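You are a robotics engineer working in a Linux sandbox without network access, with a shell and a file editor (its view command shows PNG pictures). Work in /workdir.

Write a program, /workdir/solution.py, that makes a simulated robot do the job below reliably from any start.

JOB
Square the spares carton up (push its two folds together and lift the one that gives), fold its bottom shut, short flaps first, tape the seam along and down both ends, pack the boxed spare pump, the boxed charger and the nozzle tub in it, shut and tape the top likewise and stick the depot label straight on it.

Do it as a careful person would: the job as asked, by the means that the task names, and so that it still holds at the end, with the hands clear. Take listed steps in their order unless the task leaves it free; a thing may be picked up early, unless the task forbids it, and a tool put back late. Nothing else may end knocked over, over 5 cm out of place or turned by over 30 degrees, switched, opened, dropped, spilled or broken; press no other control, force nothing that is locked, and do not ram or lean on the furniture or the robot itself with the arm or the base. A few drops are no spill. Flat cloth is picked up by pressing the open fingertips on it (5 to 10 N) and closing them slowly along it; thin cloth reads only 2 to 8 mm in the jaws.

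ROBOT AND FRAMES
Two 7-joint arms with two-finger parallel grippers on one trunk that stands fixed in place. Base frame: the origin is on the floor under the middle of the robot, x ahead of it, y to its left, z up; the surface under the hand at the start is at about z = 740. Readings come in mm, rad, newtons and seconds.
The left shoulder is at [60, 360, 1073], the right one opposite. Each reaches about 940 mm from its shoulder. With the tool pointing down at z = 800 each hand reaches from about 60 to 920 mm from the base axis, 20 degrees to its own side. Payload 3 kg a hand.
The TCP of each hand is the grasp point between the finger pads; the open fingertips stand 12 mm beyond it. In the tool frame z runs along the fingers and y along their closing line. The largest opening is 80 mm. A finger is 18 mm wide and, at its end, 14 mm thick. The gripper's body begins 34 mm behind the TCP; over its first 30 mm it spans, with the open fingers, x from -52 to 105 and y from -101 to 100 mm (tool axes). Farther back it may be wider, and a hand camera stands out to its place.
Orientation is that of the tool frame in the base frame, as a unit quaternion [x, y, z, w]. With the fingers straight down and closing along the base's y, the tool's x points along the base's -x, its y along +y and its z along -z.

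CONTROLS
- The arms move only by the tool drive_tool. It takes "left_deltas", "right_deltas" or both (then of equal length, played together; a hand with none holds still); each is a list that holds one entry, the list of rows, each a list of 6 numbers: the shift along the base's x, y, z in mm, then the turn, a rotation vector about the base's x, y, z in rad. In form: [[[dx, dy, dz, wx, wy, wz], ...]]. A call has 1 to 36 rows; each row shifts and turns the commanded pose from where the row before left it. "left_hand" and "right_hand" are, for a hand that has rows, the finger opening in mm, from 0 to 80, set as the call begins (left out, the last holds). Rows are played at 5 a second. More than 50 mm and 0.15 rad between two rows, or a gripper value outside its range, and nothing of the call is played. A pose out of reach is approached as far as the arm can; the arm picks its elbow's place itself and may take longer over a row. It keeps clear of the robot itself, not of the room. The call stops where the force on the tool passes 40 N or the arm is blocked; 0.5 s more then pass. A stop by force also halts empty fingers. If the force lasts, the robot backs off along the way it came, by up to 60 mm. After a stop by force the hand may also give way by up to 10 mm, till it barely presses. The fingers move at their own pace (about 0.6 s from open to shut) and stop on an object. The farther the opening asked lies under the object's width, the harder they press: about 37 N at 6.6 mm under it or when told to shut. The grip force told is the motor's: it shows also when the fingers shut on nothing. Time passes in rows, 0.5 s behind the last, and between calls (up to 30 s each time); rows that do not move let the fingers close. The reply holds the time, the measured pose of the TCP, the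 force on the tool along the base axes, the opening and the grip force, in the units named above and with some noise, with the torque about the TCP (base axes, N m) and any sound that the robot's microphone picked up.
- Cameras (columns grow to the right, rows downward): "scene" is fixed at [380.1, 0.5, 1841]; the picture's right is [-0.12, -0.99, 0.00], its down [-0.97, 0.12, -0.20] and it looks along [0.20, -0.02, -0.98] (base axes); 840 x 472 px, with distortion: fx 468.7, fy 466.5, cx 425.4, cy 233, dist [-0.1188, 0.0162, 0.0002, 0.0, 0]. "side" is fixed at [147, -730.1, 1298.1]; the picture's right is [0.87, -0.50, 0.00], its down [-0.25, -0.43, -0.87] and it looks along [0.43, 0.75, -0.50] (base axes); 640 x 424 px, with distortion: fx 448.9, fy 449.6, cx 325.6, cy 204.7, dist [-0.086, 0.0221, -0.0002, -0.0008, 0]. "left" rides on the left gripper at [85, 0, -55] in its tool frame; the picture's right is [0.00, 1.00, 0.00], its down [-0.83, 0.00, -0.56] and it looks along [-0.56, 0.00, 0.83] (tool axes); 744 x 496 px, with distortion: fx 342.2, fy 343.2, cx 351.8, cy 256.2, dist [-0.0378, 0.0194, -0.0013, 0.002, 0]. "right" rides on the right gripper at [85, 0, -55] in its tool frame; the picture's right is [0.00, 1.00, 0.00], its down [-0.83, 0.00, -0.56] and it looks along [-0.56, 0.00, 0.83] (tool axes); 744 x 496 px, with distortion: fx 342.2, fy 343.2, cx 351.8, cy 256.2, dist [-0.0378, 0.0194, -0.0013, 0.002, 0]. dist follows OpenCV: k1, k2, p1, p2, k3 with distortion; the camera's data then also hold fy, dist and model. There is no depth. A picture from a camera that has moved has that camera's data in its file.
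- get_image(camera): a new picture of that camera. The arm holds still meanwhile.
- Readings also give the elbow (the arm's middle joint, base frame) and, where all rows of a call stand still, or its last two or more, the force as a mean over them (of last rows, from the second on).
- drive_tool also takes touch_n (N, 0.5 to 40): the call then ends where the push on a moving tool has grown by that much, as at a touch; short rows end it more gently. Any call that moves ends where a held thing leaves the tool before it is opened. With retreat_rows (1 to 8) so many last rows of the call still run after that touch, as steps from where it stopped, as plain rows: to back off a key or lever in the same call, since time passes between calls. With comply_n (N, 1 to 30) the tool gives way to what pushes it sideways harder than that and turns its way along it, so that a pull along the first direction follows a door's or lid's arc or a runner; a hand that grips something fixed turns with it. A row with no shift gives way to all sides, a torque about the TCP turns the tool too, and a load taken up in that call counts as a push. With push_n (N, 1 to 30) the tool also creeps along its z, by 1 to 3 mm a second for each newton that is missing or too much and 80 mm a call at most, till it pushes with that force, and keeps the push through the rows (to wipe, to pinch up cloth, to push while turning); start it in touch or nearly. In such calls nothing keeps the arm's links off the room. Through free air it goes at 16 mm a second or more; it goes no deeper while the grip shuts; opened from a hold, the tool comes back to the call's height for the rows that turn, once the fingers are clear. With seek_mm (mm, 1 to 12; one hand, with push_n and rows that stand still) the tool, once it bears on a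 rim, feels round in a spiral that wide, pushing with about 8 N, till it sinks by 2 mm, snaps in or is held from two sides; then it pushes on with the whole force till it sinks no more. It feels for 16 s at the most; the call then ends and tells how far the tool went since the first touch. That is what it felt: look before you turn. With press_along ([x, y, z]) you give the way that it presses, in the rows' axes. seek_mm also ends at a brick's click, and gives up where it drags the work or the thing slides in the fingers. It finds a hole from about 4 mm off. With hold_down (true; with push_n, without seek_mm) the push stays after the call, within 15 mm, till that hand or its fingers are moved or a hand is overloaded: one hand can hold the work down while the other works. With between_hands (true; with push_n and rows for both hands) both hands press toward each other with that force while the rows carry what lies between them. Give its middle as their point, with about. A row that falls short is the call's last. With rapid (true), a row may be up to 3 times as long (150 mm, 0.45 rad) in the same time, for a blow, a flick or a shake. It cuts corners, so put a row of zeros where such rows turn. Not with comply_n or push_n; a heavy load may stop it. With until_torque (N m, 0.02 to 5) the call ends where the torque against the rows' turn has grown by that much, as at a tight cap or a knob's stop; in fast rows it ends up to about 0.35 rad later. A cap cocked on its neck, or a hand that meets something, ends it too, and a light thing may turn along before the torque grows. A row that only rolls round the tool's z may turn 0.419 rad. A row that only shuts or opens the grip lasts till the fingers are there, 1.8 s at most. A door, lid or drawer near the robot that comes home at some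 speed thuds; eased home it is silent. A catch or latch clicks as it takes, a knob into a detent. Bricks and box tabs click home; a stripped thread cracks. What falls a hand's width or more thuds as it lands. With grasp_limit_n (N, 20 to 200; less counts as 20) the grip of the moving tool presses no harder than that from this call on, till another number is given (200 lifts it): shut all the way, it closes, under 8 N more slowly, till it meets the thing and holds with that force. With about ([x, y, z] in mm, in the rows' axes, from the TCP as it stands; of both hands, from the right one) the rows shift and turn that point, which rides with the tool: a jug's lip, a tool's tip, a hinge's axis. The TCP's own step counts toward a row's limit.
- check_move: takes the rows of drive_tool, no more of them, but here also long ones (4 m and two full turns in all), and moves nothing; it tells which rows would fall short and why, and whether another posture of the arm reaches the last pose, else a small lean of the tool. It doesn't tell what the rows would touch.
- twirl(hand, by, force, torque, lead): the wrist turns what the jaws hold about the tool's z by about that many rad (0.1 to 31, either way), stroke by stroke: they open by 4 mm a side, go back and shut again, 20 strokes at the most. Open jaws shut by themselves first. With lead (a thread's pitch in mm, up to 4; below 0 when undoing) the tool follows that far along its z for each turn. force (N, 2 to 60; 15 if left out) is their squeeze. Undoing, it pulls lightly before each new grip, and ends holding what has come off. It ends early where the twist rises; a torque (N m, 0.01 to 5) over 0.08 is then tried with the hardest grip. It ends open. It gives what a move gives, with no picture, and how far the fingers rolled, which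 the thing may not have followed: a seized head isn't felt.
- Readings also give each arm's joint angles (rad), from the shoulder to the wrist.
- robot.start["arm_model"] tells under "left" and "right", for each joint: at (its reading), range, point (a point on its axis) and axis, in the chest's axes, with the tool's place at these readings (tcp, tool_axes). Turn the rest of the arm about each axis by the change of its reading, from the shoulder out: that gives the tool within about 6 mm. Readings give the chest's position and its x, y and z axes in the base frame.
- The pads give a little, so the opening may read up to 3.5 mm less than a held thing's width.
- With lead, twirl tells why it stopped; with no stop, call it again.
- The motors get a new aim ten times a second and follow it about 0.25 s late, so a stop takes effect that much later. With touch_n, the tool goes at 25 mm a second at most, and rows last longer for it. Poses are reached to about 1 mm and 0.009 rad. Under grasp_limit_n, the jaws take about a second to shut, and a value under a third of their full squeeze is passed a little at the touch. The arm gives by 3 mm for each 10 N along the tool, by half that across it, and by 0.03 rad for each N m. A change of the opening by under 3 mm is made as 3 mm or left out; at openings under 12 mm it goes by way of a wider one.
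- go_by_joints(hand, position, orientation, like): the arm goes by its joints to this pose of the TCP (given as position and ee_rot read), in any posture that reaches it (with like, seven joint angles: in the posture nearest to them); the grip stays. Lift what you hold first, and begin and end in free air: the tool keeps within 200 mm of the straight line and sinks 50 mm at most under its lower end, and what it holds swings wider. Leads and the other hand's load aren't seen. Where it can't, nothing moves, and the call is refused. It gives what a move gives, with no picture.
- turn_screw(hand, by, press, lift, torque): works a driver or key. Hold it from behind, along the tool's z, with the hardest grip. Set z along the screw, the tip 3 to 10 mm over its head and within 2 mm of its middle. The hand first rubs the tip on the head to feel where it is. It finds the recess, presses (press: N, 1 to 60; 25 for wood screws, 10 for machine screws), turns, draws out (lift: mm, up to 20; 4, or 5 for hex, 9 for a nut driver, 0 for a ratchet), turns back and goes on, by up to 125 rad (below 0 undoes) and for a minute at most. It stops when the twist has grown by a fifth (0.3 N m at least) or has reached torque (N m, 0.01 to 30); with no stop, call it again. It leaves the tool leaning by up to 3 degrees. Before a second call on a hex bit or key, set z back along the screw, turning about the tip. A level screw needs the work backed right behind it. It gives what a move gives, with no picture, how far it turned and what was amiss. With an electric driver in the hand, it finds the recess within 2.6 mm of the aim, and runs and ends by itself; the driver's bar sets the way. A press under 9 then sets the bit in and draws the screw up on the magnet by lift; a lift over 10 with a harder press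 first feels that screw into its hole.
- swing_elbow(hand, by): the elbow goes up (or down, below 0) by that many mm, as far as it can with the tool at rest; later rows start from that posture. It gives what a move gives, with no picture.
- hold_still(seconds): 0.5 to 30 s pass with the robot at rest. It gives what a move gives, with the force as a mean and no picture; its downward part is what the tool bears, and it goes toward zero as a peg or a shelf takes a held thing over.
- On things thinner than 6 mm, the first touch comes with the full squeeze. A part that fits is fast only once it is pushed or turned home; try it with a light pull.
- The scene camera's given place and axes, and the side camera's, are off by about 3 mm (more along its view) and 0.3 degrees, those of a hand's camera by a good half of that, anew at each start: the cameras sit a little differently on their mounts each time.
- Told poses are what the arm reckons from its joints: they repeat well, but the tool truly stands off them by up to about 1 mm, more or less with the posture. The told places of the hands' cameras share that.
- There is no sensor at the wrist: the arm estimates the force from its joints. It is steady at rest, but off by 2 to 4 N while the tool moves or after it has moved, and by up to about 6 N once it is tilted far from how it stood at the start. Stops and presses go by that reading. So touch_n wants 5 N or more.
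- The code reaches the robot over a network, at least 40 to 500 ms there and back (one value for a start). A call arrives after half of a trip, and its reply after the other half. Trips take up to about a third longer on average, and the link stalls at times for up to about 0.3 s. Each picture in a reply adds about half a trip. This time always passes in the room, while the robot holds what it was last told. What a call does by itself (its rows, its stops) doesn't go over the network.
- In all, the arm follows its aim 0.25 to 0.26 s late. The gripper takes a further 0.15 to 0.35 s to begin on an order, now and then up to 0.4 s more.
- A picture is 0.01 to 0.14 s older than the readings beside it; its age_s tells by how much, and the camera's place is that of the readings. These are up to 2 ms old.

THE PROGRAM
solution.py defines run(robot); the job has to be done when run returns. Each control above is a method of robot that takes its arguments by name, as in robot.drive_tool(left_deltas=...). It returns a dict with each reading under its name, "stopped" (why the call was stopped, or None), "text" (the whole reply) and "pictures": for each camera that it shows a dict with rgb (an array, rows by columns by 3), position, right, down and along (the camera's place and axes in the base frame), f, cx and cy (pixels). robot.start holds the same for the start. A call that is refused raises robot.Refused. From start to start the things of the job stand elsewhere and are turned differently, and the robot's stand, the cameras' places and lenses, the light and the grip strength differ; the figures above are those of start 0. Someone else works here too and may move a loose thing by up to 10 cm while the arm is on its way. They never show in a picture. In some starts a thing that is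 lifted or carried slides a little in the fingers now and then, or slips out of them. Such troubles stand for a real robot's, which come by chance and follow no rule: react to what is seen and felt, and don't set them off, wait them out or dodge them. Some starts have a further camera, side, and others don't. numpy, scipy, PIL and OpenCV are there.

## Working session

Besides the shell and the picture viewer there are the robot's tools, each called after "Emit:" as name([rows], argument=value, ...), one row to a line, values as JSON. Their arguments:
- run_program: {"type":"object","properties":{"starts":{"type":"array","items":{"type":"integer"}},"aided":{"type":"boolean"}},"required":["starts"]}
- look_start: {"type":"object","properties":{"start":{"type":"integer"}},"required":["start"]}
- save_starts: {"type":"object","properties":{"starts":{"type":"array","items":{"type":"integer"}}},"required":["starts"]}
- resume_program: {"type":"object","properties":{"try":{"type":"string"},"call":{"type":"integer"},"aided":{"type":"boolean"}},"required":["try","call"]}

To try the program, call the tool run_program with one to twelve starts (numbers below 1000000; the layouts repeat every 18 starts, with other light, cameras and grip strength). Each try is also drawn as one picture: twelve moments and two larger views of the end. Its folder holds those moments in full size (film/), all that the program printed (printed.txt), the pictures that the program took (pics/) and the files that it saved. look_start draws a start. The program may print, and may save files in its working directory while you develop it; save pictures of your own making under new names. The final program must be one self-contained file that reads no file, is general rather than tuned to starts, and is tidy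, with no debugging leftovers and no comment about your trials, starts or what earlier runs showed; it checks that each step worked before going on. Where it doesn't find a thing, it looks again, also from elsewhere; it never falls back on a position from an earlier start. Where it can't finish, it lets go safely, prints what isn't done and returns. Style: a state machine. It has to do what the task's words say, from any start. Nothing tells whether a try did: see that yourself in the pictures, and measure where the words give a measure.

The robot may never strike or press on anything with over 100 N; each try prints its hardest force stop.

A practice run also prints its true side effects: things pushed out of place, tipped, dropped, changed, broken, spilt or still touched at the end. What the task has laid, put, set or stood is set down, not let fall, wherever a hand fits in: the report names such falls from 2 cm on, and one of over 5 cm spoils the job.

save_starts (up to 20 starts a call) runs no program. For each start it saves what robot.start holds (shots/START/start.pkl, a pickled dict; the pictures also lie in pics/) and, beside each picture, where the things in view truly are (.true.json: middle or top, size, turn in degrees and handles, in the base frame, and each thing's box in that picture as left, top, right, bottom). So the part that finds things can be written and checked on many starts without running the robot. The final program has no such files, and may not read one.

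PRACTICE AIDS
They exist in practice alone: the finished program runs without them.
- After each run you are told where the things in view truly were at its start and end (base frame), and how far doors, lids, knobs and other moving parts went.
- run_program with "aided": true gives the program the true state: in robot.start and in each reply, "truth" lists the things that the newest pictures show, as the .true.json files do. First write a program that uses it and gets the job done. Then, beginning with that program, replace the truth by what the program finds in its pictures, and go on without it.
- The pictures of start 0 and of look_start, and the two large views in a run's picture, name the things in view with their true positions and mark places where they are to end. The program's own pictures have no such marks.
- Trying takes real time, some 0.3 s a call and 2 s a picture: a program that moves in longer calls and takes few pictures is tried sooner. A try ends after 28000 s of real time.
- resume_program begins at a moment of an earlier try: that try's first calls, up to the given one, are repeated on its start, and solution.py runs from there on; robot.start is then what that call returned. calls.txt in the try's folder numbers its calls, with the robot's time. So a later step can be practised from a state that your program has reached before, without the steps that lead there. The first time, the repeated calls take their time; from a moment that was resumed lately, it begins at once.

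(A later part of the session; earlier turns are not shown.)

Emit:
run_program(starts=[135,136,137,138,139,140,141,142,143,144,145,146])

```text
start 135: the program ran to its end; ended at 982 s after 446 calls; force stops 2, the hardest at 40 N; side effects: none; picture: runs/089_start135/film.png
truly, at the start (base frame, mm): spares carton middle [580.0, -140.0, 742.0], turned -94.0 degrees; boxed spare pump middle [470.0, 117.0, 763.0], turned 96.0 degrees; spares carton inside top [535.0, -137.0, 828.0], turned -94.0 degrees; boxed charger middle [584.0, 188.0, 759.0], turned 28.0 degrees; nozzle tub middle [836.0, -208.0, 759.0], turned 76.0 degrees; depot label middle [704.0, 157.0, 815.0], turned -112.0 degrees; label feeder middle [729.0, 148.0, 777.0], turned -112.0 degrees; spares carton back bottom flap middle [474.0, -303.0, 752.0], turned to 0.0 degrees (shut 90.0, open 0.0); spares carton front bottom flap middle [486.0, -134.0, 742.0], turned to 0.0 degrees (shut 90.0, open 0.0); spares carton right bottom flap middle [476.0, -339.0, 745.0], turned to -0.0 degrees (shut 90.0, open 0.0); spares carton back wall middle [568.0, -310.0, 752.0], turned to 178.0 degrees (shut 90.0, open 0.0); spares carton left bottom flap middle [493.0, -99.0, 749.0], turned to 0.0 degrees (shut 90.0, open 0.0); spares carton right wall middle [565.0, -345.0, 745.0], turned to 2.0 degrees (shut 90.0, open 0.0); spares carton left wall middle [582.0, -105.0, 749.0], turned to 2.0 degrees (shut 90.0, open 0.0); spares carton back top flap middle [661.0, -317.0, 752.0], turned to 0.0 degrees (shut 90.0, open 0.0); spares carton right top flap middle [655.0, -351.0, 745.0], turned to -0.0 degrees (shut 90.0, open 0.0)
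truly, at the end (base frame, mm): spares carton middle [621.0, -153.0, 792.0], turned -68.0 degrees; boxed spare pump middle [591.0, -264.0, 770.0], turned -160.0 degrees; spares carton inside top [540.0, -185.0, 748.0], turned -68.0 degrees; boxed charger middle [519.0, -95.0, 766.0], turned -152.0 degrees; nozzle tub middle [554.0, -179.0, 762.0], turned 98.0 degrees; depot label middle [579.0, -168.0, 845.0], turned -158.0 degrees; spares carton left top flap middle [511.0, -112.0, 839.0], turned to 90.0 degrees (shut 90.0, open 0.0); spares carton right top flap middle [569.0, -258.0, 839.0], turned to 90.0 degrees (shut 90.0, open 0.0); spares carton left wall middle [495.0, -72.0, 792.0], turned to 89.8 degrees (shut 90.0, open 0.0); spares carton right wall middle [586.0, -298.0, 792.0], turned to 89.8 degrees (shut 90.0, open 0.0); red tape gun middle [651.0, -562.0, 769.0], turned 4.0 degrees; spares carton back top flap middle [500.0, -202.0, 843.0], turned to 90.2 degrees (shut 90.0, open 0.0); spares carton front top flap middle [581.0, -169.0, 843.0], turned to 90.3 degrees (shut 90.0, open 0.0); spares carton left bottom flap middle [511.0, -112.0, 745.0], turned to 89.7 degrees (shut 90.0, open 0.0); spares carton right bottom flap middle [569.0, -258.0, 745.0], turned to 89.7 degrees (shut 90.0, open 0.0); spares carton back wall middle [460.0, -218.0, 792.0], turned to 90.2 degrees (shut 90.0, open 0.0)
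truly, parts that move: spares carton back bottom flap turns from 90 (shut) to 0 (open) degrees: 0 at the start, -2.1 to 90.3 on the way, 90 at the end; spares carton front bottom flap turns from 90 (shut) to 0 (open) degrees: 0 at the start, 0 to 90.3 on the way, 90 at the end; spares carton right bottom flap turns from 90 (shut) to 0 (open) degrees: -0 at the start, -0 to 99.7 on the way, 89.7 at the end; spares carton back wall turns from 90 (shut) to 0 (open) degrees: 178 at the start, 49.3 to 178 on the way, 90.2 at the end; spares carton left bottom flap turns from 90 (shut) to 0 (open) degrees: 0 at the start, 0 to 102.6 on the way, 89.7 at the end; spares carton right wall turns from 90 (shut) to 0 (open) degrees: 2 at the start, 2 to 130.7 on the way, 89.8 at the end; spares carton left wall turns from 90 (shut) to 0 (open) degrees: 2 at the start, 2 to 130.7 on the way, 89.8 at the end; spares carton back top flap turns from 90 (shut) to 0 (open) degrees: 0 at the start, 0 to 90.3 on the way, 90.2 at the end
Trouble in SQUARE_UP: stopped in row 5 (left hand): the force on the tool passed its limit at 40 N (the readings are from after the stop); the commanded pose is now the measured one
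Trouble in SQUARE_UP: stopped in row 5 (left hand): the force on the tool passed its limit at 40 N (the readings are from after the stop); the commanded pose is now the measured one
Trouble in PACK: the pump slipped out of the left hand

start 136: the program ran to its end; ended at 857 s after 374 calls; force stops 0; side effects: none; picture: runs/089_start136/film.png
truly, at the start (base frame, mm): spares carton middle [673.0, -68.0, 742.0], turned -89.0 degrees; boxed spare pump middle [656.0, 326.0, 763.0], turned -80.0 degrees; spares carton inside top [629.0, -69.0, 828.0], turned -89.0 degrees; boxed charger middle [548.0, 338.0, 759.0], turned 9.0 degrees; nozzle tub middle [837.0, -241.0, 759.0], turned -174.0 degrees; depot label middle [659.0, 138.0, 815.0], turned -85.0 degrees; spares carton back bottom flap middle [583.0, -240.0, 752.0], turned to 0.0 degrees (shut 90.0, open 0.0); spares carton right bottom flap middle [588.0, -275.0, 745.0], turned to -0.0 degrees (shut 90.0, open 0.0); spares carton back wall middle [677.0, -238.0, 752.0], turned to 178.0 degrees (shut 90.0, open 0.0); label feeder middle [685.0, 140.0, 777.0], turned -85.0 degrees; spares carton front bottom flap middle [579.0, -70.0, 742.0], turned to 0.0 degrees (shut 90.0, open 0.0); spares carton right wall middle [677.0, -273.0, 745.0], turned to 2.0 degrees (shut 90.0, open 0.0); spares carton left bottom flap middle [582.0, -35.0, 749.0], turned to 0.0 degrees (shut 90.0, open 0.0); spares carton left wall middle [672.0, -33.0, 749.0], turned to 2.0 degrees (shut 90.0, open 0.0); spares carton back top flap middle [771.0, -236.0, 752.0], turned to 0.0 degrees (shut 90.0, open 0.0); spares carton right top flap middle [767.0, -271.0, 745.0], turned to -0.0 degrees (shut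 90.0, open 0.0)
truly, at the end (base frame, mm): spares carton middle [637.0, -139.0, 792.0], turned -68.0 degrees; boxed spare pump middle [591.0, -252.0, 770.0], turned 15.0 degrees; spares carton inside top [556.0, -171.0, 748.0], turned -68.0 degrees; boxed charger middle [538.0, -82.0, 766.0], turned 27.0 degrees; nozzle tub middle [574.0, -166.0, 762.0], turned -152.0 degrees; depot label middle [598.0, -157.0, 845.0], turned -158.0 degrees; spares carton left top flap middle [527.0, -99.0, 839.0], turned to 89.9 degrees (shut 90.0, open 0.0); spares carton right top flap middle [586.0, -245.0, 839.0], turned to 89.9 degrees (shut 90.0, open 0.0); spares carton left wall middle [511.0, -59.0, 792.0], turned to 89.8 degrees (shut 90.0, open 0.0); spares carton right wall middle [602.0, -285.0, 792.0], turned to 89.8 degrees (shut 90.0, open 0.0); red tape gun middle [642.0, -540.0, 769.0], turned 28.0 degrees; spares carton front top flap middle [597.0, -155.0, 843.0], turned to 90.2 degrees (shut 90.0, open 0.0); spares carton back top flap middle [516.0, -188.0, 843.0], turned to 90.2 degrees (shut 90.0, open 0.0); spares carton left bottom flap middle [527.0, -99.0, 745.0], turned to 89.7 degrees (shut 90.0, open 0.0); spares carton right bottom flap middle [586.0, -245.0, 745.0], turned to 89.7 degrees (shut 90.0, open 0.0); label feeder middle [685.0, 140.0, 777.0], turned -85.0 degrees
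truly, parts that move: spares carton back bottom flap turns from 90 (shut) to 0 (open) degrees: 0 at the start, -2.3 to 90.3 on the way, 90 at the end; spares carton right bottom flap turns from 90 (shut) to 0 (open) degrees: -0 at the start, -0 to 101.3 on the way, 89.7 at the end; spares carton back wall turns from 90 (shut) to 0 (open) degrees: 178 at the start, 50.8 to 178 on the way, 90.2 at the end; spares carton front bottom flap turns from 90 (shut) to 0 (open) degrees: 0 at the start, 0 to 90.3 on the way, 90 at the end; spares carton right wall turns from 90 (shut) to 0 (open) degrees: 2 at the start, 2 to 129.2 on the way, 89.8 at the end; spares carton left bottom flap turns from 90 (shut) to 0 (open) degrees: 0 at the start, 0 to 99.7 on the way, 89.7 at the end; spares carton left wall turns from 90 (shut) to 0 (open) degrees: 2 at the start, 2 to 129.2 on the way, 89.8 at the end; spares carton back top flap turns from 90 (shut) to 0 (open) degrees: 0 at the start, -0.4 to 90.3 on the way, 90.2 at the end

start 137: the program ran to its end; ended at 947 s after 397 calls; force stops 0; side effects: none; picture: runs/089_start137/film.png
truly, at the start (base frame, mm): spares carton middle [589.0, -133.0, 742.0], turned -76.0 degrees; boxed spare pump middle [528.0, 69.0, 763.0], turned -168.0 degrees; spares carton inside top [546.0, -143.0, 828.0], turned -76.0 degrees; boxed charger middle [530.0, 210.0, 759.0], turned -66.0 degrees; nozzle tub middle [822.0, -215.0, 759.0], turned 66.0 degrees; depot label middle [799.0, 107.0, 815.0], turned -65.0 degrees; spares carton back bottom flap middle [538.0, -320.0, 752.0], turned to 0.0 degrees (shut 90.0, open 0.0); spares carton right bottom flap middle [550.0, -353.0, 745.0], turned to -0.0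 degrees (shut 90.0, open 0.0); spares carton back wall middle [629.0, -298.0, 752.0], turned to 178.0 degrees (shut 90.0, open 0.0); spares carton right wall middle [637.0, -332.0, 745.0], turned to 2.0 degrees (shut 90.0, open 0.0); spares carton front bottom flap middle [498.0, -155.0, 742.0], turned to 0.0 degrees (shut 90.0, open 0.0); spares carton left bottom flap middle [493.0, -120.0, 749.0], turned to 0.0 degrees (shut 90.0, open 0.0); spares carton back top flap middle [720.0, -275.0, 752.0], turned to 0.0 degrees (shut 90.0, open 0.0); spares carton left wall middle [581.0, -98.0, 749.0], turned to 2.0 degrees (shut 90.0, open 0.0); spares carton front top flap middle [680.0, -110.0, 742.0], turned to 0.0 degrees (shut 90.0, open 0.0); spares carton left top flap middle [668.0, -77.0, 749.0], turned to 0.0 degrees (shut 90.0, open 0.0)
truly, at the end (base frame, mm): spares carton middle [637.0, -154.0, 792.0], turned -68.0 degrees; boxed spare pump middle [611.0, -266.0, 770.0], turned -158.0 degrees; spares carton inside top [557.0, -187.0, 748.0], turned -68.0 degrees; boxed charger middle [538.0, -99.0, 766.0], turned 26.0 degrees; nozzle tub middle [575.0, -184.0, 762.0], turned 125.0 degrees; depot label middle [596.0, -175.0, 845.0], turned -158.0 degrees; spares carton left top flap middle [528.0, -114.0, 839.0], turned to 89.9 degrees (shut 90.0, open 0.0); spares carton right top flap middle [586.0, -260.0, 839.0], turned to 89.9 degrees (shut 90.0, open 0.0); spares carton left wall middle [511.0, -74.0, 792.0], turned to 89.8 degrees (shut 90.0, open 0.0); spares carton right wall middle [602.0, -300.0, 792.0], turned to 89.8 degrees (shut 90.0, open 0.0); red tape gun middle [698.0, -505.0, 769.0], turned 14.0 degrees; spares carton back top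 flap middle [516.0, -203.0, 843.0], turned to 90.1 degrees (shut 90.0, open 0.0); spares carton front top flap middle [597.0, -170.0, 843.0], turned to 90.2 degrees (shut 90.0, open 0.0); spares carton left bottom flap middle [528.0, -114.0, 745.0], turned to 89.7 degrees (shut 90.0, open 0.0); spares carton right bottom flap middle [586.0, -260.0, 745.0], turned to 89.7 degrees (shut 90.0, open 0.0); spares carton back wall middle [476.0, -219.0, 792.0], turned to 90.2 degrees (shut 90.0, open 0.0)
truly, parts that move: spares carton back bottom flap turns from 90 (shut) to 0 (open) degrees: 0 at the start, -2.5 to 90.3 on the way, 90 at the end; spares carton right bottom flap turns from 90 (shut) to 0 (open) degrees: -0 at the start, -0 to 100.1 on the way, 89.7 at the end; spares carton back wall turns from 90 (shut) to 0 (open) degrees: 178 at the start, 49.9 to 178 on the way, 90.2 at the end; spares carton right wall turns from 90 (shut) to 0 (open) degrees: 2 at the start, 2 to 130.1 on the way, 89.8 at the end; spares carton front bottom flap turns from 90 (shut) to 0 (open) degrees: 0 at the start, 0 to 90.3 on the way, 90 at the end; spares carton left bottom flap turns from 90 (shut) to 0 (open) degrees: 0 at the start, 0 to 101.2 on the way, 89.7 at the end; spares carton back top flap turns from 90 (shut) to 0 (open) degrees: 0 at the start, 0 to 90.3 on the way, 90.1 at the end; spares carton left wall turns from 90 (shut) to 0 (open) degrees: 2 at the start, 2 to 130.1 on the way, 89.8 at the end

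start 138: the program ran to its end; ended at 1020 s after 384 calls; force stops 0; side effects: none; picture: runs/089_start138/film.png
truly, at the start (base frame, mm): spares carton middle [664.0, -154.0, 742.0], turned -92.0 degrees; boxed spare pump middle [531.0, 89.0, 763.0], turned -53.0 degrees; spares carton inside top [619.0, -152.0, 828.0], turned -92.0 degrees; boxed charger middle [663.0, 155.0, 759.0], turned 98.0 degrees; nozzle tub middle [847.0, -250.0, 759.0], turned 65.0 degrees; depot label middle [772.0, 83.0, 815.0], turned -95.0 degrees; spares carton back bottom flap middle [564.0, -320.0, 752.0], turned to 0.0 degrees (shut 90.0, open 0.0); spares carton right bottom flap middle [567.0, -356.0, 745.0], turned to -0.0 degrees (shut 90.0, open 0.0); spares carton back wall middle [658.0, -324.0, 752.0], turned to 178.0 degrees (shut 90.0, open 0.0); spares carton right wall middle [657.0, -359.0, 745.0], turned to 2.0 degrees (shut 90.0, open 0.0); spares carton right top flap middle [747.0, -362.0, 745.0], turned to -0.0 degrees (shut 90.0, open 0.0); spares carton back top flap middle [752.0, -327.0, 752.0], turned to 0.0 degrees (shut 90.0, open 0.0); red tape gun middle [714.0, -517.0, 769.0], turned 4.0 degrees; spares carton front bottom flap middle [570.0, -151.0, 742.0], turned to 0.0 degrees (shut 90.0, open 0.0); spares carton left bottom flap middle [575.0, -116.0, 749.0], turned to 0.0 degrees (shut 90.0, open 0.0); spares carton left wall middle [665.0, -119.0, 749.0], turned to 2.0 degrees (shut 90.0, open 0.0)
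truly, at the end (base frame, mm): spares carton middle [637.0, -151.0, 792.0], turned -68.0 degrees; boxed spare pump middle [607.0, -264.0, 770.0], turned 22.0 degrees; spares carton inside top [556.0, -184.0, 748.0], turned -68.0 degrees; boxed charger middle [543.0, -92.0, 766.0], turned -154.0 degrees; nozzle tub middle [577.0, -177.0, 762.0], turned -34.0 degrees; depot label middle [597.0, -173.0, 845.0], turned -158.0 degrees; spares carton left top flap middle [527.0, -111.0, 839.0], turned to 89.9 degrees (shut 90.0, open 0.0); spares carton right top flap middle [586.0, -257.0, 839.0], turned to 89.9 degrees (shut 90.0, open 0.0); spares carton left wall middle [511.0, -71.0, 792.0], turned to 89.7 degrees (shut 90.0, open 0.0); spares carton right wall middle [602.0, -297.0, 792.0], turned to 89.7 degrees (shut 90.0, open 0.0); red tape gun middle [719.0, -514.0, 769.0], turned 5.0 degrees; spares carton front top flap middle [597.0, -167.0, 843.0], turned to 90.2 degrees (shut 90.0, open 0.0); spares carton back top flap middle [516.0, -201.0, 843.0], turned to 90.2 degrees (shut 90.0, open 0.0); spares carton left bottom flap middle [527.0, -111.0, 745.0], turned to 89.7 degrees (shut 90.0, open 0.0); spares carton right bottom flap middle [586.0, -257.0, 745.0], turned to 89.7 degrees (shut 90.0, open 0.0); spares carton back wall middle [476.0, -217.0, 792.0], turned to 90.3 degrees (shut 90.0, open 0.0)
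truly, parts that move: spares carton back bottom flap turns from 90 (shut) to 0 (open) degrees: 0 at the start, -2.6 to 90.3 on the way, 90 at the end; spares carton right bottom flap turns from 90 (shut) to 0 (open) degrees: -0 at the start, -0 to 101.1 on the way, 89.7 at the end; spares carton back wall turns from 90 (shut) to 0 (open) degrees: 178 at the start, 50.4 to 178 on the way, 90.3 at the end; spares carton right wall turns from 90 (shut) to 0 (open) degrees: 2 at the start, 2 to 129.6 on the way, 89.7 at the end; spares carton right top flap turns from 90 (shut) to 0 (open) degrees: -0 at the start, -0 to 99.9 on the way, 89.9 at the end; spares carton back top flap turns from 90 (shut) to 0 (open) degrees: 0 at the start, -0.3 to 90.3 on the way, 90.2 at the end; spares carton front bottom flap turns from 90 (shut) to 0 (open) degrees: 0 at the start, 0 to 90.3 on the way, 90 at the end; spares carton left bottom flap turns from 90 (shut) to 0 (open) degrees: 0 at the start, 0 to 99.9 on the way, 89.7 at the end

start 139: the program ran to its end; ended at 967 s after 392 calls; force stops 0; side effects: none; picture: runs/089_start139/film.png
truly, at the start (base frame, mm): spares carton middle [603.0, -125.0, 742.0], turned -55.0 degrees; boxed spare pump middle [465.0, 84.0, 763.0], turned -88.0 degrees; spares carton inside top [566.0, -151.0, 828.0], turned -55.0 degrees; boxed charger middle [709.0, 176.0, 759.0], turned 41.0 degrees; nozzle tub middle [808.0, -62.0, 759.0], turned 94.0 degrees; depot label middle [818.0, 116.0, 815.0], turned -80.0 degrees; spares carton back bottom flap middle [623.0, -318.0, 752.0], turned to 0.0 degrees (shut 90.0, open 0.0); spares carton front bottom flap middle [526.0, -179.0, 742.0], turned to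 0.0 degrees (shut 90.0, open 0.0); spares carton back wall middle [700.0, -265.0, 752.0], turned to 178.0 degrees (shut 90.0, open 0.0); spares carton left bottom flap middle [509.0, -148.0, 749.0], turned to 0.0 degrees (shut 90.0, open 0.0); spares carton right bottom flap middle [646.0, -345.0, 745.0], turned to -0.0 degrees (shut 90.0, open 0.0); spares carton left wall middle [583.0, -97.0, 749.0], turned to 2.0 degrees (shut 90.0, open 0.0); spares carton right wall middle [720.0, -294.0, 745.0], turned to 2.0 degrees (shut 90.0, open 0.0); spares carton back top flap middle [777.0, -211.0, 752.0], turned to 0.0 degrees (shut 90.0, open 0.0); spares carton front top flap middle [680.0, -72.0, 742.0], turned to 0.0 degrees (shut 90.0, open 0.0); spares carton left top flap middle [657.0, -45.0, 749.0], turned to 0.0 degrees (shut 90.0, open 0.0)
truly, at the end (base frame, mm): spares carton middle [639.0, -133.0, 792.0], turned -68.0 degrees; boxed spare pump middle [610.0, -244.0, 770.0], turned 20.0 degrees; spares carton inside top [559.0, -165.0, 748.0], turned -68.0 degrees; boxed charger middle [521.0, -99.0, 766.0], turned -127.0 degrees; nozzle tub middle [575.0, -159.0, 762.0], turned 117.0 degrees; depot label middle [600.0, -155.0, 845.0], turned -158.0 degrees; spares carton left top flap middle [529.0, -93.0, 839.0], turned to 90.0 degrees (shut 90.0, open 0.0); spares carton right top flap middle [588.0, -239.0, 839.0], turned to 90.0 degrees (shut 90.0, open 0.0); spares carton left wall middle [513.0, -53.0, 792.0], turned to 89.8 degrees (shut 90.0, open 0.0); spares carton right wall middle [605.0, -279.0, 792.0], turned to 89.8 degrees (shut 90.0, open 0.0); red tape gun middle [678.0, -515.0, 769.0], turned 12.0 degrees; spares carton front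 top flap middle [599.0, -149.0, 843.0], turned to 90.3 degrees (shut 90.0, open 0.0); spares carton back top flap middle [519.0, -182.0, 843.0], turned to 90.2 degrees (shut 90.0, open 0.0); spares carton left bottom flap middle [529.0, -93.0, 745.0], turned to 89.7 degrees (shut 90.0, open 0.0); spares carton right bottom flap middle [588.0, -239.0, 745.0], turned to 89.7 degrees (shut 90.0, open 0.0); spares carton back wall middle [478.0, -199.0, 792.0], turned to 90.2 degrees (shut 90.0, open 0.0)
truly, parts that move: spares carton back bottom flap turns from 90 (shut) to 0 (open) degrees: 0 at the start, -2.1 to 90.3 on the way, 90 at the end; spares carton front bottom flap turns from 90 (shut) to 0 (open) degrees: 0 at the start, 0 to 90.3 on the way, 90 at the end; spares carton back wall turns from 90 (shut) to 0 (open) degrees: 178 at the start, 49.9 to 178 on the way, 90.2 at the end; spares carton left bottom flap turns from 90 (shut) to 0 (open) degrees: 0 at the start, 0 to 101.6 on the way, 89.7 at the end; spares carton right bottom flap turns from 90 (shut) to 0 (open) degrees: -0 at the start, -0 to 101.4 on the way, 89.7 at the end; spares carton left wall turns from 90 (shut) to 0 (open) degrees: 2 at the start, 2 to 130.1 on the way, 89.8 at the end; spares carton right wall turns from 90 (shut) to 0 (open) degrees: 2 at the start, 2 to 130.1 on the way, 89.8 at the end; spares carton back top flap turns from 90 (shut) to 0 (open) degrees: 0 at the start, -0.1 to 90.3 on the way, 90.2 at the end
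Trouble in SQUARE_UP: the carton has moved

start 140: the program ran to its end; ended at 1032 s after 450 calls; force stops 1, the hardest at 46 N; side effects: none; picture: runs/089_start140/film.png
truly, at the start (base frame, mm): spares carton middle [560.0, -165.0, 742.0], turned -90.0 degrees; boxed spare pump middle [515.0, 214.0, 763.0], turned 6.0 degrees; spares carton inside top [515.0, -165.0, 828.0], turned -90.0 degrees; boxed charger middle [455.0, 34.0, 759.0], turned 98.0 degrees; nozzle tub middle [796.0, -187.0, 759.0], turned -113.0 degrees; depot label middle [690.0, 85.0, 815.0], turned -90.0 degrees; spares carton back bottom flap middle [466.0, -335.0, 752.0], turned to 0.0 degrees (shut 90.0, open 0.0); label feeder middle [716.0, 85.0, 777.0], turned -90.0 degrees; spares carton back wall middle [560.0, -335.0, 752.0], turned to 178.0 degrees (shut 90.0, open 0.0); spares carton back top flap middle [654.0, -335.0, 752.0], turned to 0.0 degrees (shut 90.0, open 0.0); spares carton front bottom flap middle [466.0, -165.0, 742.0], turned to 0.0 degrees (shut 90.0, open 0.0); spares carton left bottom flap middle [470.0, -130.0, 749.0], turned to 0.0 degrees (shut 90.0, open 0.0); spares carton left wall middle [560.0, -130.0, 749.0], turned to 2.0 degrees (shut 90.0, open 0.0); spares carton front top flap middle [654.0, -165.0, 742.0], turned to 0.0 degrees (shut 90.0, open 0.0); spares carton left top flap middle [650.0, -130.0, 749.0], turned to 0.0 degrees (shut 90.0, open 0.0); label roll middle [908.0, 256.0, 778.0], turned -91.0 degrees
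truly, at the end (base frame, mm): spares carton middle [615.0, -151.0, 792.0], turned -68.0 degrees; boxed spare pump middle [588.0, -263.0, 770.0], turned 22.0 degrees; spares carton inside top [534.0, -183.0, 748.0], turned -68.0 degrees; boxed charger middle [516.0, -90.0, 766.0], turned -154.0 degrees; nozzle tub middle [552.0, -177.0, 762.0], turned -91.0 degrees; depot label middle [576.0, -168.0, 845.0], turned -158.0 degrees; spares carton left top flap middle [506.0, -110.0, 839.0], turned to 90.0 degrees (shut 90.0, open 0.0); spares carton right top flap middle [563.0, -257.0, 839.0], turned to 90.0 degrees (shut 90.0, open 0.0); spares carton left wall middle [489.0, -71.0, 792.0], turned to 89.3 degrees (shut 90.0, open 0.0); spares carton right wall middle [580.0, -297.0, 792.0], turned to 89.3 degrees (shut 90.0, open 0.0); red tape gun middle [587.0, -604.0, 769.0], turned 12.0 degrees; spares carton front top flap middle [575.0, -167.0, 843.0], turned to 90.2 degrees (shut 90.0, open 0.0); spares carton back top flap middle [494.0, -201.0, 843.0], turned to 90.2 degrees (shut 90.0, open 0.0); spares carton left bottom flap middle [506.0, -110.0, 745.0], turned to 89.7 degrees (shut 90.0, open 0.0); spares carton back wall middle [454.0, -217.0, 792.0], turned to 90.7 degrees (shut 90.0, open 0.0); label feeder middle [716.0, 85.0, 777.0], turned -90.0 degrees
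truly, parts that move: spares carton back bottom flap turns from 90 (shut) to 0 (open) degrees: 0 at the start, -1.9 to 90.3 on the way, 90 at the end; spares carton back wall turns from 90 (shut) to 0 (open) degrees: 178 at the start, 49.6 to 178 on the way, 90.7 at the end; spares carton back top flap turns from 90 (shut) to 0 (open) degrees: 0 at the start, 0 to 90.3 on the way, 90.2 at the end; spares carton front bottom flap turns from 90 (shut) to 0 (open) degrees: 0 at the start, 0 to 90.3 on the way, 90 at the end; spares carton left bottom flap turns from 90 (shut) to 0 (open) degrees: 0 at the start, 0 to 99.8 on the way, 89.7 at the end; spares carton left wall turns from 90 (shut) to 0 (open) degrees: 2 at the start, 2 to 130.4 on the way, 89.3 at the end; spares carton front top flap turns from 90 (shut) to 0 (open) degrees: 0 at the start, -4.9 to 90.3 on the way, 90.2 at the end; spares carton left top flap turns from 90 (shut) to 0 (open) degrees: 0 at the start, 0 to 99.2 on the way, 90 at the end
Trouble in TAPE: the gun has slid in the fingers
Trouble in CHECK_TAPE: no strip runs along the seam and down both ends yet
Trouble in PACK: the pump slipped out of the left hand

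start 141: the program ran to its end; ended at 916 s after 423 calls; force stops 0; side effects: none; picture: runs/089_start141/film.png
truly, at the start (base frame, mm): spares carton middle [617.0, -126.0, 742.0], turned -68.0 degrees; boxed spare pump middle [564.0, 96.0, 763.0], turned 160.0 degrees; spares carton inside top [575.0, -143.0, 828.0], turned -68.0 degrees; boxed charger middle [722.0, 159.0, 759.0], turned 67.0 degrees; nozzle tub middle [864.0, 17.0, 759.0], turned -11.0 degrees; depot label middle [823.0, 128.0, 815.0], turned -81.0 degrees; spares carton back bottom flap middle [595.0, -319.0, 752.0], turned to 0.0 degrees (shut 90.0, open 0.0); spares carton back wall middle [681.0, -283.0, 752.0], turned to 178.0 degrees (shut 90.0, open 0.0); spares carton front bottom flap middle [530.0, -162.0, 742.0], turned to 0.0 degrees (shut 90.0, open 0.0); spares carton left bottom flap middle [520.0, -128.0, 749.0], turned to 0.0 degrees (shut 90.0, open 0.0); spares carton right bottom flap middle [612.0, -350.0, 745.0], turned to -0.0 degrees (shut 90.0, open 0.0); spares carton left wall middle [603.0, -93.0, 749.0], turned to 2.0 degrees (shut 90.0, open 0.0); spares carton back top flap middle [768.0, -247.0, 752.0], turned to 0.0 degrees (shut 90.0, open 0.0); spares carton front top flap middle [703.0, -90.0, 742.0], turned to 0.0 degrees (shut 90.0, open 0.0); spares carton left top flap middle [686.0, -59.0, 749.0], turned to 0.0 degrees (shut 90.0, open 0.0); red tape gun middle [697.0, -520.0, 769.0], turned 33.0 degrees
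truly, at the end (base frame, mm): spares carton middle [687.0, -121.0, 792.0], turned -68.0 degrees; boxed spare pump middle [658.0, -232.0, 770.0], turned -160.0 degrees; spares carton inside top [607.0, -153.0, 748.0], turned -68.0 degrees; boxed charger middle [588.0, -62.0, 766.0], turned 26.0 degrees; nozzle tub middle [623.0, -148.0, 762.0], turned 51.0 degrees; depot label middle [650.0, -141.0, 845.0], turned -158.0 degrees; spares carton left top flap middle [577.0, -81.0, 839.0], turned to 89.9 degrees (shut 90.0, open 0.0); spares carton right top flap middle [636.0, -227.0, 839.0], turned to 89.9 degrees (shut 90.0, open 0.0); spares carton left wall middle [561.0, -41.0, 792.0], turned to 89.8 degrees (shut 90.0, open 0.0); spares carton right wall middle [652.0, -267.0, 792.0], turned to 89.8 degrees (shut 90.0, open 0.0); red tape gun middle [698.0, -519.0, 769.0], turned 34.0 degrees; spares carton front top flap middle [647.0, -137.0, 843.0], turned to 90.2 degrees (shut 90.0, open 0.0); spares carton back top flap middle [566.0, -170.0, 843.0], turned to 90.2 degrees (shut 90.0, open 0.0); spares carton left bottom flap middle [577.0, -81.0, 745.0], turned to 89.7 degrees (shut 90.0, open 0.0); spares carton right bottom flap middle [636.0, -227.0, 745.0], turned to 89.7 degrees (shut 90.0, open 0.0); spares carton back wall middle [526.0, -186.0, 792.0], turned to 90.2 degrees (shut 90.0, open 0.0)
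truly, parts that move: spares carton back bottom flap turns from 90 (shut) to 0 (open) degrees: 0 at the start, -2 to 90.3 on the way, 90 at the end; spares carton back wall turns from 90 (shut) to 0 (open) degrees: 178 at the start, 50.4 to 178 on the way, 90.2 at the end; spares carton front bottom flap turns from 90 (shut) to 0 (open) degrees: 0 at the start, 0 to 90.3 on the way, 90 at the end; spares carton left bottom flap turns from 90 (shut) to 0 (open) degrees: 0 at the start, 0 to 98.9 on the way, 89.7 at the end; spares carton right bottom flap turns from 90 (shut) to 0 (open) degrees: -0 at the start, -0.1 to 98.5 on the way, 89.7 at the end; spares carton left wall turns from 90 (shut) to 0 (open) degrees: 2 at the start, 2 to 129.6 on the way, 89.8 at the end; spares carton back top flap turns from 90 (shut) to 0 (open) degrees: 0 at the start, -0.1 to 90.3 on the way, 90.2 at the end; spares carton front top flap turns from 90 (shut) to 0 (open) degrees: 0 at the start, -3.4 to 90.3 on the way, 90.2 at the end
Trouble in ARRANGE: the flat carton did not follow the fingers

start 142: the program ran to its end; ended at 901 s after 359 calls; force stops 0; side effects: none; picture: runs/089_start142/film.png
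truly, at the start (base frame, mm): spares carton middle [610.0, -107.0, 742.0], turned -84.0 degrees; boxed spare pump middle [620.0, 175.0, 763.0], turned -1.0 degrees; spares carton inside top [566.0, -111.0, 828.0], turned -84.0 degrees; boxed charger middle [563.0, 286.0, 759.0], turned -125.0 degrees; nozzle tub middle [803.0, -146.0, 759.0], turned 87.0 degrees; depot label middle [767.0, 147.0, 815.0], turned -79.0 degrees; spares carton front bottom flap middle [517.0, -116.0, 742.0], turned to 0.0 degrees (shut 90.0, open 0.0); spares carton back bottom flap middle [533.0, -285.0, 752.0], turned to 0.0 degrees (shut 90.0, open 0.0); spares carton left bottom flap middle [517.0, -81.0, 749.0], turned to 0.0 degrees (shut 90.0, open 0.0); label feeder middle [793.0, 152.0, 777.0], turned -79.0 degrees; spares carton right bottom flap middle [541.0, -319.0, 745.0], turned to -0.0 degrees (shut 90.0, open 0.0); spares carton back wall middle [627.0, -276.0, 752.0], turned to 178.0 degrees (shut 90.0, open 0.0); spares carton left wall middle [606.0, -72.0, 749.0], turned to 2.0 degrees (shut 90.0, open 0.0); spares carton left top flap middle [696.0, -63.0, 749.0], turned to 0.0 degrees (shut 90.0, open 0.0); spares carton front top flap middle [703.0, -97.0, 742.0], turned to 0.0 degrees (shut 90.0, open 0.0); spares carton back top flap middle [720.0, -266.0, 752.0], turned to 0.0 degrees (shut 90.0, open 0.0)
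truly, at the end (base frame, mm): spares carton middle [638.0, -138.0, 792.0], turned -68.0 degrees; boxed spare pump middle [610.0, -250.0, 770.0], turned 22.0 degrees; spares carton inside top [557.0, -170.0, 748.0], turned -68.0 degrees; boxed charger middle [537.0, -81.0, 766.0], turned -154.0 degrees; nozzle tub middle [573.0, -163.0, 762.0], turned -11.0 degrees; depot label middle [596.0, -152.0, 845.0], turned -158.0 degrees; spares carton left top flap middle [528.0, -97.0, 839.0], turned to 89.9 degrees (shut 90.0, open 0.0); spares carton right top flap middle [587.0, -243.0, 839.0], turned to 89.9 degrees (shut 90.0, open 0.0); spares carton left wall middle [512.0, -57.0, 792.0], turned to 89.9 degrees (shut 90.0, open 0.0); red tape gun middle [698.0, -465.0, 769.0], turned -11.0 degrees; spares carton right wall middle [602.0, -283.0, 792.0], turned to 89.9 degrees (shut 90.0, open 0.0); spares carton back top flap middle [517.0, -186.0, 843.0], turned to 90.1 degrees (shut 90.0, open 0.0); spares carton front top flap middle [598.0, -154.0, 843.0], turned to 90.2 degrees (shut 90.0, open 0.0); spares carton left bottom flap middle [528.0, -97.0, 745.0], turned to 89.7 degrees (shut 90.0, open 0.0); spares carton right bottom flap middle [587.0, -243.0, 745.0], turned to 89.7 degrees (shut 90.0, open 0.0); spares carton back wall middle [477.0, -202.0, 792.0], turned to 90.1 degrees (shut 90.0, open 0.0)
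truly, parts that move: spares carton front bottom flap turns from 90 (shut) to 0 (open) degrees: 0 at the start, 0 to 90.3 on the way, 90 at the end; spares carton back bottom flap turns from 90 (shut) to 0 (open) degrees: 0 at the start, -2.2 to 90.3 on the way, 90 at the end; spares carton left bottom flap turns from 90 (shut) to 0 (open) degrees: 0 at the start, 0 to 99.6 on the way, 89.7 at the end; spares carton right bottom flap turns from 90 (shut) to 0 (open) degrees: -0 at the start, -0 to 99.6 on the way, 89.7 at the end; spares carton back wall turns from 90 (shut) to 0 (open) degrees: 178 at the start, 49.6 to 178 on the way, 90.1 at the end; spares carton left wall turns from 90 (shut) to 0 (open) degrees: 2 at the start, 2 to 130.4 on the way, 89.9 at the end; spares carton left top flap turns from 90 (shut) to 0 (open) degrees: 0 at the start, 0 to 99.6 on the way, 89.9 at the end; spares carton front top flap turns from 90 (shut) to 0 (open) degrees: 0 at the start, -4.3 to 90.3 on the way, 90.2 at the end

start 143: the program ran to its end; ended at 1141 s after 486 calls; force stops 0; side effects: none; picture: runs/089_start143/film.png
truly, at the start (base frame, mm): spares carton middle [654.0, -130.0, 742.0], turned -66.0 degrees; boxed spare pump middle [505.0, 96.0, 763.0], turned -56.0 degrees; spares carton inside top [613.0, -148.0, 828.0], turned -66.0 degrees; boxed charger middle [563.0, 239.0, 759.0], turned 66.0 degrees; nozzle tub middle [878.0, -17.0, 759.0], turned 66.0 degrees; depot label middle [746.0, 140.0, 815.0], turned -115.0 degrees; spares carton left bottom flap middle [558.0, -134.0, 749.0], turned to 0.0 degrees (shut 90.0, open 0.0); spares carton front bottom flap middle [568.0, -168.0, 742.0], turned to 0.0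 degrees (shut 90.0, open 0.0); spares carton back bottom flap middle [637.0, -323.0, 752.0], turned to 0.0 degrees (shut 90.0, open 0.0); label feeder middle [769.0, 129.0, 777.0], turned -115.0 degrees; spares carton left wall middle [640.0, -98.0, 749.0], turned to 2.0 degrees (shut 90.0, open 0.0); spares carton right bottom flap middle [655.0, -354.0, 745.0], turned to -0.0 degrees (shut 90.0, open 0.0); spares carton back wall middle [723.0, -285.0, 752.0], turned to 178.0 degrees (shut 90.0, open 0.0); spares carton right wall middle [737.0, -318.0, 745.0], turned to 2.0 degrees (shut 90.0, open 0.0); spares carton left top flap middle [722.0, -62.0, 749.0], turned to 0.0 degrees (shut 90.0, open 0.0); spares carton front top flap middle [740.0, -92.0, 742.0], turned to 0.0 degrees (shut 90.0, open 0.0)
truly, at the end (base frame, mm): spares carton middle [640.0, -135.0, 792.0], turned -69.0 degrees; boxed spare pump middle [607.0, -246.0, 770.0], turned 18.0 degrees; spares carton inside top [559.0, -167.0, 748.0], turned -69.0 degrees; boxed charger middle [541.0, -74.0, 766.0], turned 26.0 degrees; nozzle tub middle [577.0, -161.0, 762.0], turned 146.0 degrees; depot label middle [602.0, -155.0, 845.0], turned -159.0 degrees; spares carton left top flap middle [531.0, -94.0, 839.0], turned to 89.9 degrees (shut 90.0, open 0.0); spares carton right top flap middle [588.0, -241.0, 839.0], turned to 89.9 degrees (shut 90.0, open 0.0); spares carton left wall middle [515.0, -54.0, 792.0], turned to 89.5 degrees (shut 90.0, open 0.0); spares carton right wall middle [604.0, -281.0, 792.0], turned to 89.5 degrees (shut 90.0, open 0.0); red tape gun middle [699.0, -547.0, 769.0], turned 38.0 degrees; spares carton front top flap middle [600.0, -151.0, 843.0], turned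 to 90.2 degrees (shut 90.0, open 0.0); spares carton back top flap middle [519.0, -184.0, 843.0], turned to 90.2 degrees (shut 90.0, open 0.0); spares carton left bottom flap middle [531.0, -94.0, 745.0], turned to 89.7 degrees (shut 90.0, open 0.0); spares carton right bottom flap middle [588.0, -241.0, 745.0], turned to 89.7 degrees (shut 90.0, open 0.0); spares carton back wall middle [479.0, -199.0, 792.0], turned to 90.5 degrees (shut 90.0, open 0.0)
truly, parts that move: spares carton left bottom flap turns from 90 (shut) to 0 (open) degrees: 0 at the start, 0 to 100.9 on the way, 89.7 at the end; spares carton front bottom flap turns from 90 (shut) to 0 (open) degrees: 0 at the start, 0 to 90.2 on the way, 90 at the end; spares carton back bottom flap turns from 90 (shut) to 0 (open) degrees: 0 at the start, -2.5 to 90.3 on the way, 90 at the end; spares carton left wall turns from 90 (shut) to 0 (open) degrees: 2 at the start, 2 to 129.5 on the way, 89.5 at the end; spares carton right bottom flap turns from 90 (shut) to 0 (open) degrees: -0 at the start, -0 to 99.6 on the way, 89.7 at the end; spares carton back wall turns from 90 (shut) to 0 (open) degrees: 178 at the start, 50.5 to 178 on the way, 90.5 at the end; spares carton right wall turns from 90 (shut) to 0 (open) degrees: 2 at the start, 2 to 129.5 on the way, 89.5 at the end; spares carton left top flap turns from 90 (shut) to 0 (open) degrees: 0 at the start, 0 to 100.5 on the way, 89.9 at the end
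Trouble in RETURN_GUN: the gun slipped out of the right hand
Trouble in TAPE: the gun has slid in the fingers
Trouble in RETURN_GUN: the gun has not come to lie in its place
Trouble in CHECK_TAPE: no strip runs along the seam and down both ends yet

start 144: the program ran to its end; ended at 823 s after 351 calls; force stops 0; side effects: none; picture: runs/089_start144/film.png
truly, at the start (base frame, mm): spares carton middle [527.0, -31.0, 742.0], turned -82.0 degrees; boxed spare pump middle [510.0, 163.0, 763.0], turned -160.0 degrees; spares carton inside top [483.0, -37.0, 828.0], turned -82.0 degrees; boxed charger middle [476.0, 336.0, 759.0], turned 66.0 degrees; nozzle tub middle [757.0, -254.0, 759.0], turned -135.0 degrees; depot label middle [693.0, 227.0, 815.0], turned -57.0 degrees; spares carton back wall middle [549.0, -199.0, 752.0], turned to 178.0 degrees (shut 90.0, open 0.0); spares carton right wall middle [554.0, -234.0, 745.0], turned to 2.0 degrees (shut 90.0, open 0.0); spares carton back top flap middle [642.0, -187.0, 752.0], turned to 0.0 degrees (shut 90.0, open 0.0); spares carton right top flap middle [643.0, -222.0, 745.0], turned to -0.0 degrees (shut 90.0, open 0.0); spares carton back bottom flap middle [456.0, -212.0, 752.0], turned to 0.0 degrees (shut 90.0, open 0.0); spares carton right bottom flap middle [465.0, -246.0, 745.0], turned to -0.0 degrees (shut 90.0, open 0.0); red tape gun middle [604.0, -450.0, 769.0], turned 3.0 degrees; label feeder middle [714.0, 241.0, 777.0], turned -57.0 degrees; spares carton front top flap middle [620.0, -19.0, 742.0], turned to 0.0 degrees (shut 90.0, open 0.0); spares carton front bottom flap middle [434.0, -44.0, 742.0], turned to 0.0 degrees (shut 90.0, open 0.0)
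truly, at the end (base frame, mm): spares carton middle [588.0, -119.0, 792.0], turned -68.0 degrees; boxed spare pump middle [559.0, -232.0, 770.0], turned -159.0 degrees; spares carton inside top [507.0, -152.0, 748.0], turned -68.0 degrees; boxed charger middle [488.0, -61.0, 766.0], turned 26.0 degrees; nozzle tub middle [523.0, -145.0, 762.0], turned -112.0 degrees; depot label middle [548.0, -142.0, 845.0], turned -158.0 degrees; spares carton left top flap middle [478.0, -79.0, 839.0], turned to 90.0 degrees (shut 90.0, open 0.0); red tape gun middle [604.0, -449.0, 769.0], turned 3.0 degrees; spares carton right top flap middle [537.0, -225.0, 839.0], turned to 90.0 degrees (shut 90.0, open 0.0); spares carton left wall middle [461.0, -39.0, 792.0], turned to 89.8 degrees (shut 90.0, open 0.0); spares carton right wall middle [553.0, -265.0, 792.0], turned to 89.8 degrees (shut 90.0, open 0.0); spares carton back top flap middle [467.0, -169.0, 843.0], turned to 90.2 degrees (shut 90.0, open 0.0); spares carton front top flap middle [548.0, -136.0, 843.0], turned to 90.2 degrees (shut 90.0, open 0.0); spares carton left bottom flap middle [478.0, -79.0, 745.0], turned to 89.7 degrees (shut 90.0, open 0.0); spares carton right bottom flap middle [537.0, -225.0, 745.0], turned to 89.7 degrees (shut 90.0, open 0.0); spares carton back wall middle [427.0, -185.0, 792.0], turned to 90.2 degrees (shut 90.0, open 0.0)
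truly, parts that move: spares carton back wall turns from 90 (shut) to 0 (open) degrees: 178 at the start, 50.2 to 178 on the way, 90.2 at the end; spares carton right wall turns from 90 (shut) to 0 (open) degrees: 2 at the start, 2 to 129.8 on the way, 89.8 at the end; spares carton back top flap turns from 90 (shut) to 0 (open) degrees: 0 at the start, 0 to 90.3 on the way, 90.2 at the end; spares carton right top flap turns from 90 (shut) to 0 (open) degrees: -0 at the start, -0 to 99.2 on the way, 90 at the end; spares carton back bottom flap turns from 90 (shut) to 0 (open) degrees: 0 at the start, -2.5 to 90.3 on the way, 90 at the end; spares carton right bottom flap turns from 90 (shut) to 0 (open) degrees: -0 at the start, -0 to 100.6 on the way, 89.7 at the end; spares carton front top flap turns from 90 (shut) to 0 (open) degrees: 0 at the start, -4 to 90.3 on the way, 90.2 at the end; spares carton front bottom flap turns from 90 (shut) to 0 (open) degrees: 0 at the start, 0 to 90.3 on the way, 90 at the end

start 145: the program ran to its end; ended at 858 s after 371 calls; force stops 0; side effects: none; picture: runs/089_start145/film.png
truly, at the start (base frame, mm): spares carton middle [561.0, -194.0, 742.0], turned -91.0 degrees; boxed spare pump middle [461.0, 114.0, 763.0], turned -61.0 degrees; spares carton inside top [516.0, -193.0, 828.0], turned -91.0 degrees; boxed charger middle [592.0, 45.0, 759.0], turned -126.0 degrees; nozzle tub middle [777.0, -110.0, 759.0], turned 144.0 degrees; depot label middle [770.0, 47.0, 815.0], turned -66.0 degrees; spares carton back wall middle [558.0, -363.0, 752.0], turned to 178.0 degrees (shut 90.0, open 0.0); spares carton back bottom flap middle [464.0, -362.0, 752.0], turned to 0.0 degrees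 (shut 90.0, open 0.0); spares carton front bottom flap middle [467.0, -192.0, 742.0], turned to 0.0 degrees (shut 90.0, open 0.0); spares carton left wall middle [561.0, -159.0, 749.0], turned to 2.0 degrees (shut 90.0, open 0.0); spares carton right wall middle [558.0, -399.0, 745.0], turned to 2.0 degrees (shut 90.0, open 0.0); spares carton left bottom flap middle [471.0, -157.0, 749.0], turned to 0.0 degrees (shut 90.0, open 0.0); spares carton right bottom flap middle [468.0, -397.0, 745.0], turned to -0.0 degrees (shut 90.0, open 0.0); spares carton back top flap middle [652.0, -365.0, 752.0], turned to 0.0 degrees (shut 90.0, open 0.0); spares carton front top flap middle [654.0, -195.0, 742.0], turned to 0.0 degrees (shut 90.0, open 0.0); spares carton left top flap middle [651.0, -160.0, 749.0], turned to 0.0 degrees (shut 90.0, open 0.0)
truly, at the end (base frame, mm): spares carton middle [588.0, -199.0, 792.0], turned -68.0 degrees; boxed spare pump middle [557.0, -308.0, 770.0], turned 17.0 degrees; spares carton inside top [507.0, -232.0, 748.0], turned -68.0 degrees; boxed charger middle [489.0, -141.0, 766.0], turned -154.0 degrees; nozzle tub middle [524.0, -226.0, 762.0], turned 125.0 degrees; depot label middle [546.0, -219.0, 845.0], turned -158.0 degrees; spares carton left top flap middle [478.0, -159.0, 839.0], turned to 90.0 degrees (shut 90.0, open 0.0); spares carton right top flap middle [537.0, -305.0, 839.0], turned to 90.0 degrees (shut 90.0, open 0.0); spares carton left wall middle [462.0, -119.0, 792.0], turned to 89.8 degrees (shut 90.0, open 0.0); spares carton right wall middle [553.0, -345.0, 792.0], turned to 89.8 degrees (shut 90.0, open 0.0); red tape gun middle [636.0, -572.0, 769.0], turned 27.0 degrees; spares carton front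 top flap middle [548.0, -215.0, 843.0], turned to 90.3 degrees (shut 90.0, open 0.0); spares carton back top flap middle [467.0, -248.0, 843.0], turned to 90.2 degrees (shut 90.0, open 0.0); spares carton left bottom flap middle [478.0, -159.0, 745.0], turned to 89.7 degrees (shut 90.0, open 0.0); spares carton right bottom flap middle [537.0, -305.0, 745.0], turned to 89.7 degrees (shut 90.0, open 0.0); spares carton back wall middle [427.0, -264.0, 792.0], turned to 90.2 degrees (shut 90.0, open 0.0)
truly, parts that move: spares carton back wall turns from 90 (shut) to 0 (open) degrees: 178 at the start, 49.3 to 178 on the way, 90.2 at the end; spares carton back bottom flap turns from 90 (shut) to 0 (open) degrees: 0 at the start, -2.6 to 90.3 on the way, 90 at the end; spares carton front bottom flap turns from 90 (shut) to 0 (open) degrees: 0 at the start, 0 to 90.3 on the way, 90 at the end; spares carton left wall turns from 90 (shut) to 0 (open) degrees: 2 at the start, 2 to 130.7 on the way, 89.8 at the end; spares carton right wall turns from 90 (shut) to 0 (open) degrees: 2 at the start, 2 to 130.7 on the way, 89.8 at the end; spares carton left bottom flap turns from 90 (shut) to 0 (open) degrees: 0 at the start, 0 to 99.6 on the way, 89.7 at the end; spares carton right bottom flap turns from 90 (shut) to 0 (open) degrees: -0 at the start, -0 to 101.4 on the way, 89.7 at the end; spares carton back top flap turns from 90 (shut) to 0 (open) degrees: 0 at the start, 0 to 90.3 on the way, 90.2 at the end

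start 146: the program ran to its end; ended at 896 s after 379 calls; force stops 1, the hardest at 40 N; side effects: none; picture: runs/089_start146/film.png
truly, at the start (base frame, mm): spares carton middle [610.0, -65.0, 742.0], turned -90.0 degrees; boxed spare pump middle [562.0, 158.0, 763.0], turned -128.0 degrees; spares carton inside top [565.0, -65.0, 828.0], turned -90.0 degrees; boxed charger middle [599.0, 303.0, 759.0], turned -70.0 degrees; nozzle tub middle [787.0, -53.0, 759.0], turned 14.0 degrees; depot label middle [740.0, 185.0, 815.0], turned -90.0 degrees; spares carton back top flap middle [704.0, -235.0, 752.0], turned to 0.0 degrees (shut 90.0, open 0.0); spares carton back wall middle [610.0, -235.0, 752.0], turned to 178.0 degrees (shut 90.0, open 0.0); spares carton right top flap middle [700.0, -270.0, 745.0], turned to -0.0 degrees (shut 90.0, open 0.0); spares carton right wall middle [610.0, -270.0, 745.0], turned to 2.0 degrees (shut 90.0, open 0.0); spares carton front top flap middle [704.0, -65.0, 742.0], turned to 0.0 degrees (shut 90.0, open 0.0); spares carton left top flap middle [700.0, -30.0, 749.0], turned to 0.0 degrees (shut 90.0, open 0.0); spares carton left wall middle [610.0, -30.0, 749.0], turned to 2.0 degrees (shut 90.0, open 0.0); spares carton back bottom flap middle [516.0, -235.0, 752.0], turned to 0.0 degrees (shut 90.0, open 0.0); spares carton right bottom flap middle [520.0, -270.0, 745.0], turned to -0.0 degrees (shut 90.0, open 0.0); spares carton front bottom flap middle [516.0, -65.0, 742.0], turned to 0.0 degrees (shut 90.0, open 0.0)
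truly, at the end (base frame, mm): spares carton middle [682.0, -124.0, 792.0], turned -68.0 degrees; boxed spare pump middle [653.0, -236.0, 770.0], turned -159.0 degrees; spares carton inside top [601.0, -156.0, 748.0], turned -68.0 degrees; boxed charger middle [581.0, -65.0, 766.0], turned 26.0 degrees; nozzle tub middle [623.0, -148.0, 762.0], turned -124.0 degrees; depot label middle [642.0, -141.0, 845.0], turned -158.0 degrees; spares carton left top flap middle [572.0, -84.0, 839.0], turned to 89.9 degrees (shut 90.0, open 0.0); spares carton right top flap middle [630.0, -230.0, 839.0], turned to 89.9 degrees (shut 90.0, open 0.0); spares carton left wall middle [556.0, -44.0, 792.0], turned to 89.6 degrees (shut 90.0, open 0.0); spares carton right wall middle [646.0, -270.0, 792.0], turned to 89.6 degrees (shut 90.0, open 0.0); red tape gun middle [645.0, -504.0, 769.0], turned 11.0 degrees; spares carton front top flap middle [642.0, -140.0, 843.0], turned to 90.2 degrees (shut 90.0, open 0.0); spares carton back top flap middle [561.0, -174.0, 843.0], turned to 90.1 degrees (shut 90.0, open 0.0); spares carton left bottom flap middle [572.0, -84.0, 745.0], turned to 89.7 degrees (shut 90.0, open 0.0); spares carton right bottom flap middle [630.0, -230.0, 745.0], turned to 89.7 degrees (shut 90.0, open 0.0); spares carton back wall middle [521.0, -190.0, 792.0], turned to 90.4 degrees (shut 90.0, open 0.0)
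truly, parts that move: spares carton back top flap turns from 90 (shut) to 0 (open) degrees: 0 at the start, 0 to 90.3 on the way, 90.1 at the end; spares carton back wall turns from 90 (shut) to 0 (open) degrees: 178 at the start, 49.6 to 178 on the way, 90.4 at the end; spares carton right top flap turns from 90 (shut) to 0 (open) degrees: -0 at the start, -0 to 99.3 on the way, 89.9 at the end; spares carton right wall turns from 90 (shut) to 0 (open) degrees: 2 at the start, 2 to 130.4 on the way, 89.6 at the end; spares carton front top flap turns from 90 (shut) to 0 (open) degrees: 0 at the start, -3.9 to 90.3 on the way, 90.2 at the end; spares carton left top flap turns from 90 (shut) to 0 (open) degrees: 0 at the start, 0 to 99.8 on the way, 89.9 at the end; spares carton left wall turns from 90 (shut) to 0 (open) degrees: 2 at the start, 2 to 130.4 on the way, 89.6 at the end; spares carton back bottom flap turns from 90 (shut) to 0 (open) degrees: 0 at the start, -2.5 to 90.3 on the way, 90 at the end
Trouble in PACK: stopped in row 10 (left hand): the force on the tool changed by as much as was asked; the commanded pose now lies on the row's line, as far along as the tool got
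```

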